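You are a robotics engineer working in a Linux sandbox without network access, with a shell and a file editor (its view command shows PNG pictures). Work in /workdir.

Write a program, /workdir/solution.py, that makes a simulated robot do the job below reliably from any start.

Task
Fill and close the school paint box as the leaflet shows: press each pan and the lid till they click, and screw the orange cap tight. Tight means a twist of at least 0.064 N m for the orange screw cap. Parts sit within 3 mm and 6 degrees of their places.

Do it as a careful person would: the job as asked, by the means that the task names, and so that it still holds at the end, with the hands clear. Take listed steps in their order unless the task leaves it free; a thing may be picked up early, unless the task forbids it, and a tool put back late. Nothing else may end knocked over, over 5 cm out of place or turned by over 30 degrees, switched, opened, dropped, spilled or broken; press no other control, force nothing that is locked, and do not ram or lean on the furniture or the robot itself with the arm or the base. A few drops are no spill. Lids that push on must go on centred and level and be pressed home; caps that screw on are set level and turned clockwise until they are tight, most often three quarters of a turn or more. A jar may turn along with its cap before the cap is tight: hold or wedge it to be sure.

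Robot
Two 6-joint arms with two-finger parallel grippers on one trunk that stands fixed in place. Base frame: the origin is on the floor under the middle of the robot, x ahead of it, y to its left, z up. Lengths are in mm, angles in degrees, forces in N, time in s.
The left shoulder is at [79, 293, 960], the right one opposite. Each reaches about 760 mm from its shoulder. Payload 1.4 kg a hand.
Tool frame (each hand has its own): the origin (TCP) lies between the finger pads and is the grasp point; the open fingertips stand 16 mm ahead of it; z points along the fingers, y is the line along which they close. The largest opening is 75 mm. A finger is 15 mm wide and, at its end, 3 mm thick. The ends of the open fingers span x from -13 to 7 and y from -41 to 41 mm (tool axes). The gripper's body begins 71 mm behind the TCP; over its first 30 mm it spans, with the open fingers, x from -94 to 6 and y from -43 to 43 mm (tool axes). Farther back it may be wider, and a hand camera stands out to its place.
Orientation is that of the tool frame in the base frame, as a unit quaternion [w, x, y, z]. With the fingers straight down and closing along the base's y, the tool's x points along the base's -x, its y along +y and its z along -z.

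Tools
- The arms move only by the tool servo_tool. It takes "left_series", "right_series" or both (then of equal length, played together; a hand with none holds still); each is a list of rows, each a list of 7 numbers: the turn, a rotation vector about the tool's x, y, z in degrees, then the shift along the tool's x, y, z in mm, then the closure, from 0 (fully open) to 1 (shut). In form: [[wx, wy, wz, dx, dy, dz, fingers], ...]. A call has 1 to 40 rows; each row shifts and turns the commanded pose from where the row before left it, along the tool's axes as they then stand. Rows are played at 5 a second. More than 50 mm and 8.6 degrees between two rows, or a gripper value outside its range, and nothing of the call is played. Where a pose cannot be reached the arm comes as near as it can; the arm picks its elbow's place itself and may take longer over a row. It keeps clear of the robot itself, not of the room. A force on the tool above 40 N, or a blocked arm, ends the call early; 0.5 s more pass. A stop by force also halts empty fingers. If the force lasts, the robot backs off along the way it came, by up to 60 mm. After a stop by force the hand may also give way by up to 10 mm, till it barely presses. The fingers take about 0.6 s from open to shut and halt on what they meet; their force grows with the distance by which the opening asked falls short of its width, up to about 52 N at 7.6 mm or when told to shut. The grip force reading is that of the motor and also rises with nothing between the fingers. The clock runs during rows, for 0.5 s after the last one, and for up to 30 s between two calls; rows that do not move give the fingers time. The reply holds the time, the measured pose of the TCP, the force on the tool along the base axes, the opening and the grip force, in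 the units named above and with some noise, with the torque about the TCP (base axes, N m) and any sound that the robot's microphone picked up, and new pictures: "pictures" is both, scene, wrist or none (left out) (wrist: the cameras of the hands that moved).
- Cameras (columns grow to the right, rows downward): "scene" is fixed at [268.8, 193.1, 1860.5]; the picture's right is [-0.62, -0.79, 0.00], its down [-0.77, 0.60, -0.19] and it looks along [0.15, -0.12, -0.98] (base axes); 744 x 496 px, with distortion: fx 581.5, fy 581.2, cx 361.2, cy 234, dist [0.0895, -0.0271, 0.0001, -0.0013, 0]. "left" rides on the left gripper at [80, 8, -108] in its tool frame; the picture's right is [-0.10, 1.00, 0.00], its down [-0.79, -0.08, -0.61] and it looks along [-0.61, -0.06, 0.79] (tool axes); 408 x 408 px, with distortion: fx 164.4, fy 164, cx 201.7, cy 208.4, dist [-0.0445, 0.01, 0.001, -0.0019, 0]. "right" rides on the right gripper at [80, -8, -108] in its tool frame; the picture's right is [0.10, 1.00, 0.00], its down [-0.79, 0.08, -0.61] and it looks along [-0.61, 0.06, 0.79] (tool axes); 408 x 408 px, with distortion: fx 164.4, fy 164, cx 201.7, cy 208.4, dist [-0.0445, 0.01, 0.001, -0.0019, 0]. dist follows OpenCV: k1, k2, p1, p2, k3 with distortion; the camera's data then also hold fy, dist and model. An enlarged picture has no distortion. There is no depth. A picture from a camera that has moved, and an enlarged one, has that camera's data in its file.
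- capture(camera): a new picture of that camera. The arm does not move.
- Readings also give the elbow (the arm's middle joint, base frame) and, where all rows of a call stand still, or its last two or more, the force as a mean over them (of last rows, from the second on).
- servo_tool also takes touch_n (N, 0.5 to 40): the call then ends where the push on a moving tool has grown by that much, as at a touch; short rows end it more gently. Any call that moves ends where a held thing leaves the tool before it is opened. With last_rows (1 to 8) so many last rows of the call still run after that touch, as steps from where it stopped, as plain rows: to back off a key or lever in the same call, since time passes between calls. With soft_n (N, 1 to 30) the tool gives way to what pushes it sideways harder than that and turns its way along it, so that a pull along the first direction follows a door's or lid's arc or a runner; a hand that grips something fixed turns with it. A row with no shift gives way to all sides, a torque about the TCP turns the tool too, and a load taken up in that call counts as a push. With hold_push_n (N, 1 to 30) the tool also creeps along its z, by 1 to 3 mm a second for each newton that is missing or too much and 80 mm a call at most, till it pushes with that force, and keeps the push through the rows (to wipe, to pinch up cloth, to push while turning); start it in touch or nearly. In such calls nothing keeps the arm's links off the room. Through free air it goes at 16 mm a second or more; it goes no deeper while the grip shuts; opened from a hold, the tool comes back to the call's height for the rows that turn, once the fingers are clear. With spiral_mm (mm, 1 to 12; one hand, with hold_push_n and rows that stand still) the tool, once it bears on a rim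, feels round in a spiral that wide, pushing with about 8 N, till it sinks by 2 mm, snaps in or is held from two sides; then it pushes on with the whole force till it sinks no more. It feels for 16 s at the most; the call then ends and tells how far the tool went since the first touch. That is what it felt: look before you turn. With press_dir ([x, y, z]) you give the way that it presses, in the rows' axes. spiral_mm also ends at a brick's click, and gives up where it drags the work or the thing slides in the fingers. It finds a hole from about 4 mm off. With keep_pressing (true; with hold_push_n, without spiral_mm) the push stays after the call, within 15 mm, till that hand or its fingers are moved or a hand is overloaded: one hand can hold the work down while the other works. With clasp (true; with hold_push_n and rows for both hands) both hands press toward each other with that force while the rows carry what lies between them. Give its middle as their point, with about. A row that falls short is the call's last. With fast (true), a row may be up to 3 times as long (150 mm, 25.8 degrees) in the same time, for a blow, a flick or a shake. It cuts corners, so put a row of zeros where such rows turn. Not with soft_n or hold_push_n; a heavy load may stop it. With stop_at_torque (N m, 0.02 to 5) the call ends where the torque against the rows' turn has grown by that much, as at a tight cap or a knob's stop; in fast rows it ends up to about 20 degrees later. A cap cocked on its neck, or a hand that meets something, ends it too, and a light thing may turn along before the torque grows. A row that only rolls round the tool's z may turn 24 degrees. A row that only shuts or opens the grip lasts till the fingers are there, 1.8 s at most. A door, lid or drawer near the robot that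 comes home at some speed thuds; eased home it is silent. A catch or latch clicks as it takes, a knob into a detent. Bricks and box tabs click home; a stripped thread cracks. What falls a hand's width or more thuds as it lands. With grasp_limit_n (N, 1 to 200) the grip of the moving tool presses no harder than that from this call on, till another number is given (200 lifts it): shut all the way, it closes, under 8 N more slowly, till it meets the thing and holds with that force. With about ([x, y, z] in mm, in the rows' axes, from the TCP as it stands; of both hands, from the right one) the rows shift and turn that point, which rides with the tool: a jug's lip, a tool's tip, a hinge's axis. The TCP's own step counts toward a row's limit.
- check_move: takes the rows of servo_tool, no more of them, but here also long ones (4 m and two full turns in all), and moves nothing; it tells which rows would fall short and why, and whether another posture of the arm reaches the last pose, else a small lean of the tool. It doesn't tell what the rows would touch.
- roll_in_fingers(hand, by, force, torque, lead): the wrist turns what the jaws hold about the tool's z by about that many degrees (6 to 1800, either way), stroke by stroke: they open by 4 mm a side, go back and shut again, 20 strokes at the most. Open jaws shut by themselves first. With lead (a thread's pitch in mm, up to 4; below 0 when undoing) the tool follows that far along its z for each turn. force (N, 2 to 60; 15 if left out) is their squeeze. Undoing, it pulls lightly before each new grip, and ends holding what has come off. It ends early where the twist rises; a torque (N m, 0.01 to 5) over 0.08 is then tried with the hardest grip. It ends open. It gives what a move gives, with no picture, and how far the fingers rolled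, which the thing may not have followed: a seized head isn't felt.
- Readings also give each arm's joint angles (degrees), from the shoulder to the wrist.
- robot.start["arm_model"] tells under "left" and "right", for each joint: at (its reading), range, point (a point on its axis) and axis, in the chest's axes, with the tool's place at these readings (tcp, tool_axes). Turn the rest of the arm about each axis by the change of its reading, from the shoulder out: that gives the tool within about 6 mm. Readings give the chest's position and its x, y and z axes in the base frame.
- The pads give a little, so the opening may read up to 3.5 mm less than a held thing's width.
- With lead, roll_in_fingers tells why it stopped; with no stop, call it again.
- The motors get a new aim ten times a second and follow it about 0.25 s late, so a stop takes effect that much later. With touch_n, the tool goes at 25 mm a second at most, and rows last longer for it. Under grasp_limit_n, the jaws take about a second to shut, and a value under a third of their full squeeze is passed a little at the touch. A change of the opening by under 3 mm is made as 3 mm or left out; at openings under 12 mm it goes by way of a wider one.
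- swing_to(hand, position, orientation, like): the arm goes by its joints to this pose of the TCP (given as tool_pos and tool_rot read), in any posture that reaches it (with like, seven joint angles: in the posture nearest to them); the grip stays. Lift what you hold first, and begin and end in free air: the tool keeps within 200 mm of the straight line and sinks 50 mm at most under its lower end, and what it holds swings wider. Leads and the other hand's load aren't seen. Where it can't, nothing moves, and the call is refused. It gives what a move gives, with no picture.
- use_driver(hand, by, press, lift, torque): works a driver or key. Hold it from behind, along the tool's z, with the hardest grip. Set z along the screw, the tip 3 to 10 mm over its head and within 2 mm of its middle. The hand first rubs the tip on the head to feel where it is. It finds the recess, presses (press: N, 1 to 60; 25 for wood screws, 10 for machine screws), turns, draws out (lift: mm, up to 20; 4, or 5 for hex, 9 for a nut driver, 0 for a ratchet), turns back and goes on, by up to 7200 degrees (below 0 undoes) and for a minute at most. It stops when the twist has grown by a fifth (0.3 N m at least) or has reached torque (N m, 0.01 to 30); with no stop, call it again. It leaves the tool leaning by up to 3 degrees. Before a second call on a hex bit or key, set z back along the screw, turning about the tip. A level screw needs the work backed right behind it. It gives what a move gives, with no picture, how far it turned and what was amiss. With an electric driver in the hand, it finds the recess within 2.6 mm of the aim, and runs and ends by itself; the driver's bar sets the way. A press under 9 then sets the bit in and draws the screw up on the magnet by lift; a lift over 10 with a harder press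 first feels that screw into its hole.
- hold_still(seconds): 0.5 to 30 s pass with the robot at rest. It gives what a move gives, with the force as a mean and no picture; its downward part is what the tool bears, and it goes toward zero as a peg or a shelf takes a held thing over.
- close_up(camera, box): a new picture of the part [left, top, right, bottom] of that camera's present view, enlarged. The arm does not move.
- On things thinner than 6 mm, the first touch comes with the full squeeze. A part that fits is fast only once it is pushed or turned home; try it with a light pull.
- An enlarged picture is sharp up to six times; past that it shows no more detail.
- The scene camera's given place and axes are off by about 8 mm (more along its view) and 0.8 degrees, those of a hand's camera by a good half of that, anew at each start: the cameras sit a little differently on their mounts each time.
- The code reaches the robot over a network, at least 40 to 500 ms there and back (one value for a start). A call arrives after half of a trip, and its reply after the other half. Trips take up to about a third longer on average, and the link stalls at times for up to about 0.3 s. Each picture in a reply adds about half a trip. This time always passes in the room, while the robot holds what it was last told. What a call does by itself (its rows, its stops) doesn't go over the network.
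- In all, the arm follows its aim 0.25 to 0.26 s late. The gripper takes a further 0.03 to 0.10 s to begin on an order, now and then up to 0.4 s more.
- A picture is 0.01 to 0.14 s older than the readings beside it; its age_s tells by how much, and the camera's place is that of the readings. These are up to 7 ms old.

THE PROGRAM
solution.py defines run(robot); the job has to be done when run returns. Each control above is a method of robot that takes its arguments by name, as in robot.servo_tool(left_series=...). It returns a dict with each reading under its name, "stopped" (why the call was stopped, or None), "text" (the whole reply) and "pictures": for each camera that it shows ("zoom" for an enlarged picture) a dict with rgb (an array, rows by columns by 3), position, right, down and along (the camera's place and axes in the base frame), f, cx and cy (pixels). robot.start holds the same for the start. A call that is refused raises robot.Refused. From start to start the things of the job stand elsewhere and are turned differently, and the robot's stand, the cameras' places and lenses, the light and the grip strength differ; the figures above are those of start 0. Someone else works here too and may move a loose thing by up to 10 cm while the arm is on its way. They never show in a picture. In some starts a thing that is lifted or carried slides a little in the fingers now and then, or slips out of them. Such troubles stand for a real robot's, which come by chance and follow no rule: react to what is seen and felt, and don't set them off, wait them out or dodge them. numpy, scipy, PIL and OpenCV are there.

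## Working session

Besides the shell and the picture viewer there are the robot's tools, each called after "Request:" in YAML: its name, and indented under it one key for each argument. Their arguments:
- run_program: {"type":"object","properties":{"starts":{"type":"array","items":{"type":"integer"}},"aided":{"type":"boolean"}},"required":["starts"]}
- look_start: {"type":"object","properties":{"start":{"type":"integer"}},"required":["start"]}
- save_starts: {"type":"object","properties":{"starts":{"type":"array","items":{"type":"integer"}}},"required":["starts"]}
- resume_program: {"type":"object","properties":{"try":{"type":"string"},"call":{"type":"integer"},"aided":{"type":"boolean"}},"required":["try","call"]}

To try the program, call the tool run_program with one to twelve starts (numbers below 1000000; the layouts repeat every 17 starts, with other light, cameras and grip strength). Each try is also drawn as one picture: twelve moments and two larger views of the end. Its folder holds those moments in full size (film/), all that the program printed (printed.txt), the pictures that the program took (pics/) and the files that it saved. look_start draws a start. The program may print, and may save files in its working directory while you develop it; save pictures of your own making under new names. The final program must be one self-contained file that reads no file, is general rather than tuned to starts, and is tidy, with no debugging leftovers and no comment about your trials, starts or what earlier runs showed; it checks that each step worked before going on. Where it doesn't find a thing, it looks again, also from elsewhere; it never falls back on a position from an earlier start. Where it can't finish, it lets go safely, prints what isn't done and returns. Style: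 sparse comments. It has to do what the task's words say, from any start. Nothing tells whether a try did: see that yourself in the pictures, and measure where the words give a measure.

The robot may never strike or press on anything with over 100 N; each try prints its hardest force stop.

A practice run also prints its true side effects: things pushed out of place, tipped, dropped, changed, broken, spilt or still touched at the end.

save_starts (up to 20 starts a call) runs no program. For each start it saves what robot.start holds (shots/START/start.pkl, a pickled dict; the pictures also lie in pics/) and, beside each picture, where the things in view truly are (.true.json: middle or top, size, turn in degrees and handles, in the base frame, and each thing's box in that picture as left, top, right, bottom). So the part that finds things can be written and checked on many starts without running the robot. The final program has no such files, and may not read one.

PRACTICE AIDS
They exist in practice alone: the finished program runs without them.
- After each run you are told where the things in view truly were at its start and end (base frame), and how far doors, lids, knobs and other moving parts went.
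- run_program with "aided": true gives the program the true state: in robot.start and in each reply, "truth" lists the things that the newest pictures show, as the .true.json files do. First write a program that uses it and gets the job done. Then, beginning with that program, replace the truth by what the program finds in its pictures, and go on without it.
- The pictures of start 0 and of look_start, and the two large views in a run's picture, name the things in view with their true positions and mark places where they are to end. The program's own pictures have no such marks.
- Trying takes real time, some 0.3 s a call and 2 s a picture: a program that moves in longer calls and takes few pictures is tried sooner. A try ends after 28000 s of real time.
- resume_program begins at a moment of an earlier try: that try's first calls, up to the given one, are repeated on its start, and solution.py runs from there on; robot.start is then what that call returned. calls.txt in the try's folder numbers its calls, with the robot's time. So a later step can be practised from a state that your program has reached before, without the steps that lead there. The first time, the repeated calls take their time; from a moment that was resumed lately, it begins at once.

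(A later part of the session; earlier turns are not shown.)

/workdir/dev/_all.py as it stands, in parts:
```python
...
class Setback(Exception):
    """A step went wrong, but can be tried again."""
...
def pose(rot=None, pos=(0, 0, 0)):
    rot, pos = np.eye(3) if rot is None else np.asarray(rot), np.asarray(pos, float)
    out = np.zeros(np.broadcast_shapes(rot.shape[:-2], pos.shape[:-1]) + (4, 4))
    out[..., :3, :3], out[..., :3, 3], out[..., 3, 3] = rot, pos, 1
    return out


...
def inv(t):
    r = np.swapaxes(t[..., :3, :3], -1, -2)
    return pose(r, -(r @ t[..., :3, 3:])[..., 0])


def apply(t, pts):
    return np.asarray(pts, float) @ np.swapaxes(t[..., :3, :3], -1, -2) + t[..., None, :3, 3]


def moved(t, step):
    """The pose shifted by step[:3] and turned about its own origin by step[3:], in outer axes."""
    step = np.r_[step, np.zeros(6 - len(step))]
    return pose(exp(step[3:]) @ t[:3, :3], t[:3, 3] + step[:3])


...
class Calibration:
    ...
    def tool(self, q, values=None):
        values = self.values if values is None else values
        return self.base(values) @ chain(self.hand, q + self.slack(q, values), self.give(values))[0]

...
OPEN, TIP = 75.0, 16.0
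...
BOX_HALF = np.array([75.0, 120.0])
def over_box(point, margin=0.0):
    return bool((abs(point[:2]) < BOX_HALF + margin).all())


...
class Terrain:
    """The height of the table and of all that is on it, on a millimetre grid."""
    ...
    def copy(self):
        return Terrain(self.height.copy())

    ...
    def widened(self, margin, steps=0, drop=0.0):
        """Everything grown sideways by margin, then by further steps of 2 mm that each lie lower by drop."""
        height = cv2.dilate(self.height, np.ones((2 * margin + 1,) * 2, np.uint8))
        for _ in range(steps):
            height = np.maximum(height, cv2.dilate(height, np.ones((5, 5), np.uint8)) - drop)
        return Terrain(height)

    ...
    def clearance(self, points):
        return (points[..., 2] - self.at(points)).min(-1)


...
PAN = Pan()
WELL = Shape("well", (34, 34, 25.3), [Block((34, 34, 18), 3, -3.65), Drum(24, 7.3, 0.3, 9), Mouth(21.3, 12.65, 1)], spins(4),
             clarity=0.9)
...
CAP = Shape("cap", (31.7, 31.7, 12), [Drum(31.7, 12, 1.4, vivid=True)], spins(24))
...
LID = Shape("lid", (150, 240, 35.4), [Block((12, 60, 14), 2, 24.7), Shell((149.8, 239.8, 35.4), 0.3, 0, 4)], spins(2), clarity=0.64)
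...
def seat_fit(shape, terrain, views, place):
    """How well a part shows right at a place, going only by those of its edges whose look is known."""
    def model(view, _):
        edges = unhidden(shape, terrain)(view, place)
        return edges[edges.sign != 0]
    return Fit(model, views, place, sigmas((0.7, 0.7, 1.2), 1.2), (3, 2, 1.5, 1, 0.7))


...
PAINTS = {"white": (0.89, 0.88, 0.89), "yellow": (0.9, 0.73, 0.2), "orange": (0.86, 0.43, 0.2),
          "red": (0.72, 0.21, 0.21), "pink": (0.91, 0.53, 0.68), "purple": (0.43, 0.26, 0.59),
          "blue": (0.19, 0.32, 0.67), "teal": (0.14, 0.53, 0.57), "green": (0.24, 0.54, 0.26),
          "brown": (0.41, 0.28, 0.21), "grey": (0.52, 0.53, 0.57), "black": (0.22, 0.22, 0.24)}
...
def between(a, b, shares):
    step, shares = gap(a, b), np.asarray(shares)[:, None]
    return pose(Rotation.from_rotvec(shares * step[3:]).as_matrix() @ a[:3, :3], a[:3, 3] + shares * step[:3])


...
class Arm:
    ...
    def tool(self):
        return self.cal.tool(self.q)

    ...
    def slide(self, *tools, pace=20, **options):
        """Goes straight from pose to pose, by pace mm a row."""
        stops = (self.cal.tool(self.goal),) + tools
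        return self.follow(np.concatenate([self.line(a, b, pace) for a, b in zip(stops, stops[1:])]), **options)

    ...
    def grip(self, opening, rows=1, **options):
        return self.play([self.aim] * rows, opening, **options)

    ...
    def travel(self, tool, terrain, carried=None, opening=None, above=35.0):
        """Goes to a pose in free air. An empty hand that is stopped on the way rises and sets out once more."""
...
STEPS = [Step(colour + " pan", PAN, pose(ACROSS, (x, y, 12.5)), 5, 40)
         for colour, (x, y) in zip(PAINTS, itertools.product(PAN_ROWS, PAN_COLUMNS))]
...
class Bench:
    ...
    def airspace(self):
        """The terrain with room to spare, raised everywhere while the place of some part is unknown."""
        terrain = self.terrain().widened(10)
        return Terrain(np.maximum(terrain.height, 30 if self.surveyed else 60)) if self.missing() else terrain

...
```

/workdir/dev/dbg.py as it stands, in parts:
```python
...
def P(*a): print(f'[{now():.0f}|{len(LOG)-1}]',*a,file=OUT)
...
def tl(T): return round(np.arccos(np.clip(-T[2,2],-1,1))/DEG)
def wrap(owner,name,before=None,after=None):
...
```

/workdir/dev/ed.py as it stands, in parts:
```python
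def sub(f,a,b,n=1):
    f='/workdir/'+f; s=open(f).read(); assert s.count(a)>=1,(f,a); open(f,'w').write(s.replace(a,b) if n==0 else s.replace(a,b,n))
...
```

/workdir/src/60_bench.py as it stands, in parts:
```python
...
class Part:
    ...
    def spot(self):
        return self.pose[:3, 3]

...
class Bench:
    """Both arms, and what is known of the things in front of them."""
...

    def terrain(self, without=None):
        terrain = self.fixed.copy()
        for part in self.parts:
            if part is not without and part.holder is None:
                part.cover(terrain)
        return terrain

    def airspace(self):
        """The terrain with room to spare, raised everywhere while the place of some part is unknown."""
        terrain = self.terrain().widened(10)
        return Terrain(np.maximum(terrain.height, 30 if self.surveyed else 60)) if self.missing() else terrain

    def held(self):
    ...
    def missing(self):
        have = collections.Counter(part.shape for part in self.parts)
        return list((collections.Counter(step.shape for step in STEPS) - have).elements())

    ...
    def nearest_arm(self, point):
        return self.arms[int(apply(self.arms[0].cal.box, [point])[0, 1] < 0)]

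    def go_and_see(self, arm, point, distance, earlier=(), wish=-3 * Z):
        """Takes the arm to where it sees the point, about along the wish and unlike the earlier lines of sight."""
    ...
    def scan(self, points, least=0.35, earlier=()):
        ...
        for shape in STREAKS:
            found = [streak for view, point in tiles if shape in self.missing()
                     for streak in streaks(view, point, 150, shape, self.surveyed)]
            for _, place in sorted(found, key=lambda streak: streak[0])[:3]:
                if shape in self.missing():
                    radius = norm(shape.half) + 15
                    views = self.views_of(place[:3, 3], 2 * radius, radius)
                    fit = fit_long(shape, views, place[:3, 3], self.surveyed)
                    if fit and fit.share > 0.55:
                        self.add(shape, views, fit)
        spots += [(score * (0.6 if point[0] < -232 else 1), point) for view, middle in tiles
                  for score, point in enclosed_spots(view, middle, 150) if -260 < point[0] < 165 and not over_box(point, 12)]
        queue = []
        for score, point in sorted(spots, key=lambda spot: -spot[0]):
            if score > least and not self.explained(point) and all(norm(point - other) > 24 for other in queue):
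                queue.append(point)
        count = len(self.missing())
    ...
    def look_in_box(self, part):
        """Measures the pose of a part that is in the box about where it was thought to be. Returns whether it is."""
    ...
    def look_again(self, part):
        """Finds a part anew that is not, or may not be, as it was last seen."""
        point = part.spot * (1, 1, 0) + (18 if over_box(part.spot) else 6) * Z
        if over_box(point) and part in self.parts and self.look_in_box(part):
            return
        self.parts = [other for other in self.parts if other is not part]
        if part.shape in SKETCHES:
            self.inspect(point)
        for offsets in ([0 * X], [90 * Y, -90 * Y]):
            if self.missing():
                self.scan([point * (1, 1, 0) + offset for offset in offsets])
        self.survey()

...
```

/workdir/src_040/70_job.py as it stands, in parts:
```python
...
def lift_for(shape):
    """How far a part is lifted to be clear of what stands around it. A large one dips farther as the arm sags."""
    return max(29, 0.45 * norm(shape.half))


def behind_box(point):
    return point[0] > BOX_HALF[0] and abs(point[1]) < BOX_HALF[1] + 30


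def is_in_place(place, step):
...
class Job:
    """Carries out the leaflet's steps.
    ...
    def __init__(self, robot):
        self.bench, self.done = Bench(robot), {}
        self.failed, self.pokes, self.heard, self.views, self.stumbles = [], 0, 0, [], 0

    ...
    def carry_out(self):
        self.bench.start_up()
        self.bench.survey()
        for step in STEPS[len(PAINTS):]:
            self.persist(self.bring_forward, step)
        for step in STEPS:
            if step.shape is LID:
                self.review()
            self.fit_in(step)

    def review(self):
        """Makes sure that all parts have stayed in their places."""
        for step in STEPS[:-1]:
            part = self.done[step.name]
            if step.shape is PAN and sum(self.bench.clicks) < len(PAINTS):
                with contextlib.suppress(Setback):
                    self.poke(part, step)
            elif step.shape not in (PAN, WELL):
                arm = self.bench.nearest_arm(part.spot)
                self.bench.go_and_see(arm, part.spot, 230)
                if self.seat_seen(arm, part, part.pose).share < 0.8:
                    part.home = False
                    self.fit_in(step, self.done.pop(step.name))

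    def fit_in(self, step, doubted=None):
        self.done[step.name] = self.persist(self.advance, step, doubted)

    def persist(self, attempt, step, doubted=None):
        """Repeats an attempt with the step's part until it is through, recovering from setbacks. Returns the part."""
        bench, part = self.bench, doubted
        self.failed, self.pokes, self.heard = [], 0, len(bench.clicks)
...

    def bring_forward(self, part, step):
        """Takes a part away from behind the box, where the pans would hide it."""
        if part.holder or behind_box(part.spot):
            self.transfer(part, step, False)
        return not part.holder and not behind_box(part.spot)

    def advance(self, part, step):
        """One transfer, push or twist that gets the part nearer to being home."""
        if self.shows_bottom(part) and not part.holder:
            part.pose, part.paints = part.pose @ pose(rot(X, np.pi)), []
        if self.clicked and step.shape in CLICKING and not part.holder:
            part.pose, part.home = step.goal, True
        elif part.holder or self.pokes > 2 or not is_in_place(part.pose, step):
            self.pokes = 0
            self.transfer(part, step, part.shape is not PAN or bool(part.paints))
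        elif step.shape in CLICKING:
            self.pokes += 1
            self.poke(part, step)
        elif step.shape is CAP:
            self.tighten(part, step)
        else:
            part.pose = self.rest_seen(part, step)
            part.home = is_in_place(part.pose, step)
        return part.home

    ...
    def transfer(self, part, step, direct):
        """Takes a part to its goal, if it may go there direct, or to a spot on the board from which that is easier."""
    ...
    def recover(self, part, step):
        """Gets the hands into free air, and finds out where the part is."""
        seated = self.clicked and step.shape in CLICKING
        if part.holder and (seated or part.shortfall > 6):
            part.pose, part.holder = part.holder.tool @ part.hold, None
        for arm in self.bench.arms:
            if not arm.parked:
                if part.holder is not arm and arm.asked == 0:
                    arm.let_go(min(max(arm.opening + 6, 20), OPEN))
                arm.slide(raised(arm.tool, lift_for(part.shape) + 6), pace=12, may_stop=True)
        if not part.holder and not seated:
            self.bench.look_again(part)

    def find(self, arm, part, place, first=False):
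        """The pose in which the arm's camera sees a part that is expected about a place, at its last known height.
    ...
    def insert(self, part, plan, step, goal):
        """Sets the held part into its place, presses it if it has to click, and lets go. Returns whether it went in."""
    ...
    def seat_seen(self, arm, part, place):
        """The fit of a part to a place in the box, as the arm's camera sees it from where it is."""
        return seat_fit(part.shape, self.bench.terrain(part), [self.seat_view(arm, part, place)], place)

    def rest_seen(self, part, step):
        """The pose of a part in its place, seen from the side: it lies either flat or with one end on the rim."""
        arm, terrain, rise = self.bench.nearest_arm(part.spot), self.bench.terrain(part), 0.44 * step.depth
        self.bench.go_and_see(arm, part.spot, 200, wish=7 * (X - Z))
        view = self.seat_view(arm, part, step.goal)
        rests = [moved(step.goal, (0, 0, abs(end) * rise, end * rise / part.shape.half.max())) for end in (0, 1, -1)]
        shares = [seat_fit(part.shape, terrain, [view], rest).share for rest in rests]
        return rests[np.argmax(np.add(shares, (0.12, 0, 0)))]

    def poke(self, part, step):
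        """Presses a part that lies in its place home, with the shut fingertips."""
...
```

```bash
cd /workdir && python - <<'EOF'
import sys; sys.path.insert(0,'dev')
from ed import sub
B='src/60_bench.py'; J='src/70_job.py'
sub(B,"if fit and fit.share > 0.55:","if fit and fit.share > 0.5:")
sub(B,'''    def terrain(self, without=None):
        terrain = self.fixed.copy()
        for part in self.parts:
            if part is not without and part.holder is None:
''','''    def terrain(self, *without):
        terrain = self.fixed.copy()
        for part in self.parts:
            if part not in without and part.holder is None:
''')
sub(B,'''        terrain = self.terrain().widened(10)
        return Terrain(np.maximum(terrain.height, 30 if self.surveyed else 60)) if self.missing() else terrain
''','''        terrain, missing = self.terrain().widened(10), self.missing()
        return Terrain(np.maximum(terrain.height, 30 if self.surveyed and LID not in missing else 60)) if missing else terrain

    def sight_blockers(self, part):
        """The terrain that can hide a part: the lid is clear."""
        return self.terrain(part, *(other for other in self.parts if other.shape is LID))
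''')
sub(B,'''        if over_box(point) and part in self.parts and self.look_in_box(part):
''','''        lying = self.terrain(part).clearance(apply(part.pose, part.shape.rim)) < 15
        if over_box(point) and lying and part in self.parts and self.look_in_box(part):
''')
sub(J,'''def behind_box(point):
    return point[0] > BOX_HALF[0] and abs(point[1]) < BOX_HALF[1] + 30
''','''def in_the_way(part):
    """Whether the lid lies on the box, or another part behind it, where the pans would hide it."""
    if part.shape is LID:
        return any(over_box(point, 3) for point in apply(part.pose, LID.rim))
    return part.spot[0] > BOX_HALF[0] and abs(part.spot[1]) < BOX_HALF[1] + 30
''')
sub(J,'''        self.bench, self.done = Bench(robot), {}
''','''        self.bench, self.done, self.reviewed = Bench(robot), {}, False
''')
s=open(J).read()
a=s.index("        for step in STEPS[len(PAINTS):]:"); b=s.index("    def fit_in(")
s=s[:a]+'''        for step in STEPS[len(PAINTS):]:
            self.persist(self.clear_away, step)
        for step in STEPS:
            self.fit_in(step)

    def review(self, lid):
        """Makes sure that all parts have stayed in their places, and puts right those that have not."""
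        for step in STEPS[:-1]:
            part = self.done[step.name]
            if step.shape is PAN and sum(self.bench.clicks) < len(PAINTS):
                self.persist(self.clear_away, STEPS[-1])
                with contextlib.suppress(Setback):
                    self.poke(part, step)
            elif step.shape not in (PAN, WELL) and not self.has_stayed(part, step, in_the_way(lid)):
                self.persist(self.clear_away, STEPS[-1])
                part.home = False
                self.fit_in(step, self.done.pop(step.name))
        self.reviewed, self.heard = True, len(self.bench.clicks)

    def has_stayed(self, part, step, struck):
        arm = self.bench.nearest_arm(part.spot)
        self.bench.go_and_see(arm, part.spot, 230)
        if self.seat_seen(arm, part, part.pose).share < 0.8:
            return False
        return not struck or step.shape is CAP or is_in_place(self.rest_seen(part, step), step)

'''+s[b:]
open(J,'w').write(s)
sub(J,'''    def bring_forward(self, part, step):
        """Takes a part away from behind the box, where the pans would hide it."""
        if part.holder or behind_box(part.spot):
            self.transfer(part, step, False)
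        return not part.holder and not behind_box(part.spot)
''','''    def clear_away(self, part, step):
        if part.holder or in_the_way(part):
            self.transfer(part, step, False)
        return not part.holder and not in_the_way(part)
''')
sub(J,'''            part.pose, part.home = step.goal, True
        elif part.holder or self.pokes > 2''','''            part.pose, part.home = step.goal, True
        elif step.shape is LID and not self.reviewed:
            self.review(part)
        elif part.holder or self.pokes > 2''')
sub(J,'''        if not part.holder and not seated:
            self.bench.look_again(part)
''','''        if not part.holder and not seated:
            self.reviewed = False
            self.bench.look_again(part)
''')
sub(J,"return seat_fit(part.shape, self.bench.terrain(part), [self","return seat_fit(part.shape, self.bench.sight_blockers(part), [self")
sub(J,"arm, terrain, rise = self.bench.nearest_arm(part.spot), self.bench.terrain(part), 0.44","arm, terrain, rise = self.bench.nearest_arm(part.spot), self.bench.sight_blockers(part), 0.44")
EOF
grep -n "behind_box\|bring_forward\|streak(" src/*.py dev/dbg.py; python dev/z9.py; cat dev/build.py; grep -n ' 17[2-8][0-9]\.' runs/044_start272/calls.txt | sed -n '1,60p' | tr '\n' ';'; ls dev/x*.py; sed -n 1,30p dev/x6.py
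```

```text
[-22.74  12.18  45.79]
[-22.8   12.21  34.79]
[-21.97  12.21  33.2 ] [-0.  0. -0.  0.  0.  0.]
[-22.14  12.31   3.17] None -0.6453186745683865
0.5654435157775879 5.243428984387085 False [np.True_, np.True_, np.True_, np.True_, np.True_, np.True_, np.True_]
import glob,sys
s=''.join(open(f).read() for f in sorted(glob.glob('/workdir/src/[0-9]*.py')))
for f in sys.argv[1:]: s+='\n\n'+open(f).read()
open('/workdir/solution.py','w').write(s); compile(s,'solution.py','exec'); print(len(s.split('\n')),'lines')
1391:1391 1725.0 s servo_tool;1392:1392 1729.4 s servo_tool;1393:1393 1729.5 s close_up;1394:1394 1729.6 s close_up;1395:1395 1730.9 s servo_tool;1396:1396 1731.0 s close_up;1397:1397 1731.4 s close_up;1398:1398 1736.2 s servo_tool;1399:1399 1739.4 s servo_tool;1400:1400 1739.4 s close_up;1401:1401 1741.1 s servo_tool;1402:1402 1742.1 s servo_tool;1403:1403 1743.1 s servo_tool;1404:1404 1744.1 s servo_tool;1405:1405 1744.2 s close_up;1406:1406 1745.8 s servo_tool;1407:1407 1746.8 s servo_tool;1408:1408 1746.9 s close_up;1409:1409 1748.7 s servo_tool;1410:1410 1751.0 s servo_tool;1411:1411 1751.1 s close_up;1412:1412 1753.4 s servo_tool;1413:1413 1754.2 s servo_tool;1414:1414 1755.4 s servo_tool;1415:1415 1757.3 s servo_tool;1416:1416 1758.2 s swing_to;1417:1417 1759.5 s servo_tool;1418:1418 1759.6 s close_up;1419:1419 1760.1 s close_up;1420:1420 1761.8 s servo_tool;1421:1421 1761.8 s close_up;1422:1422 1764.3 s servo_tool;1423:1423 1764.4 s close_up;1424:1424 1767.2 s servo_tool;1425:1425 1767.4 s close_up;1426:1426 1769.1 s servo_tool;1427:1427 1770.1 s servo_tool;1428:1428 1771.0 s servo_tool;1429:1429 1772.0 s servo_tool;1430:1430 1772.1 s close_up;1431:1431 1773.8 s servo_tool;1432:1432 1774.7 s servo_tool;1433:1433 1774.8 s close_up;1434:1434 1776.6 s servo_tool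;1435:1435 1778.8 s servo_tool;1436:1436 1778.9 s close_up;1437:1437 1781.2 s servo_tool;1438:1438 1782.0 s servo_tool;1439:1439 1783.2 s servo_tool;1440:1440 1785.2 s servo_tool;1441:1441 1786.0 s swing_to;1442:1442 1787.8 s servo_tool;1443:1443 1787.9 s close_up;1444:1444 1788.3 s close_up;dev/x1.py
dev/x2.py
dev/x3.py
dev/x4.py
dev/x5.py
dev/x6.py
dev/xbase.py
dev/xp.py
def about(T,c,ang): return pose(None,c)@pose(rot(Z,ang*DEG))@pose(None,-np.asarray(c))@T
def run(robot):
    arms,kw=unstash(robot,'/workdir/runs/014_start15/state.pkl'); a=arms['right']; H,goal,w=kw['H'],kw['goal'],kw['w']
    T0=a.tool; c=(a.tool@H)[:3,3]; a.trim=0*a.trim
    def M(): return np.array(a.reply['right_moment'])
    def snap(tag):
        v=keep(a.look(c,24),tag); f=Fit(CAP.edges,[v],goal,sigmas(2,3),(3,2,1,.7)); print('   cap',round(f.share,2),dg(gap(goal,f.pose)))
    def turn(a0,a1,push,step=8,rest=3):
        angs=np.linspace(a0,a1,int(abs(a1-a0)/step)+2)[1:]; qs=a.cal.joints(np.array([about(T0,c,x) for x in angs]))[0]; out=[]
        for q in qs: a.goal=q; out.append(q+a.load(-push*Z,c))
        return a.play(out+out[-1:]*rest)
    def yaw(): return round(log((a.tool@inv(T0)))[2]/DEG,1)
    now=0; total=0; a.grip(0,grasp_limit_n=30); snap('0')
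    for stroke in range(7):
        while now>-150:
            step=75 if total<400 else 10
            r=turn(now,now-step,4); now-=step; total+=step; print(total,round(yaw()-now,1),'z',round((a.tool@H)[2,3],1),F(a),M(),a.opening)
            if r or M()[2]>.6 or 'heard' in a.heard: snap('end'); save(); return
            if total>900: snap('end'); save(); return
        snap(f's{stroke}')
        turn(now,now,0); a.grip(w+8,2); turn(now,0,0); now=0; a.grip(0)
    save()
```

```bash
cd /workdir && python - <<'EOF'
import sys; sys.path.insert(0,'dev')
from ed import sub
J='src/70_job.py'
sub(J,'''    def review(self, lid):
        """Makes sure that all parts have stayed in their places, and puts right those that have not."""''','''    def review(self, struck):
        """Makes sure that all parts have stayed in their places, with more care if the lid may have struck them."""''')
sub(J,"self.has_stayed(part, step, in_the_way(lid))","self.has_stayed(part, step, struck)")
sub(J,"self.review(part)","self.review(in_the_way(part))")
EOF
cat > dev/drop.py <<'EOF'
DROPPED=[]
_bring=Job.bring
def _drop(s,part,place):
    if part.shape is LID and not DROPPED and not any('lid' in b for b in BRIEF):
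        share=(0.35,0.5,0.65,0.8,0.9,1.0)[int(s.bench.robot.start['pictures']['scene']['rgb'].sum())%6]
        DROPPED.append(1); arm=part.holder; here=arm.tool@part.hold
        mid=between(here,place,[share])[0]
        arm.travel(mid@inv(part.hold),s.bench.airspace(),apply(part.hold,part.shape.rim),above=lift_for(part.shape)-9)
        B('TEST DROP',share,mid[:3,3]); arm.grip(OPEN,2,may_stop=True)
        arm.slide(moved(arm.tool,(0,-50,0)),may_stop=True); arm.grip(0,may_stop=True)
        raise Setback('test drop')
    return _bring(s,part,place)
Job.bring=_drop
wrap(Job,'has_stayed',after=lambda r,s,part,step,struck:(P if r else B)(' stayed',step.name,r,struck))
def _fl(f,shape,views,point,on_box):
    P('  fit_long',shape.name,point,f and (round(f.share,2),f.pose[:3,3],180-tl(f.pose)))
wrap(globals(),'fit_long',after=_fl)
EOF
python dev/build.py dev/dbg.py dev/drop.py
```

```text
2497 lines
```

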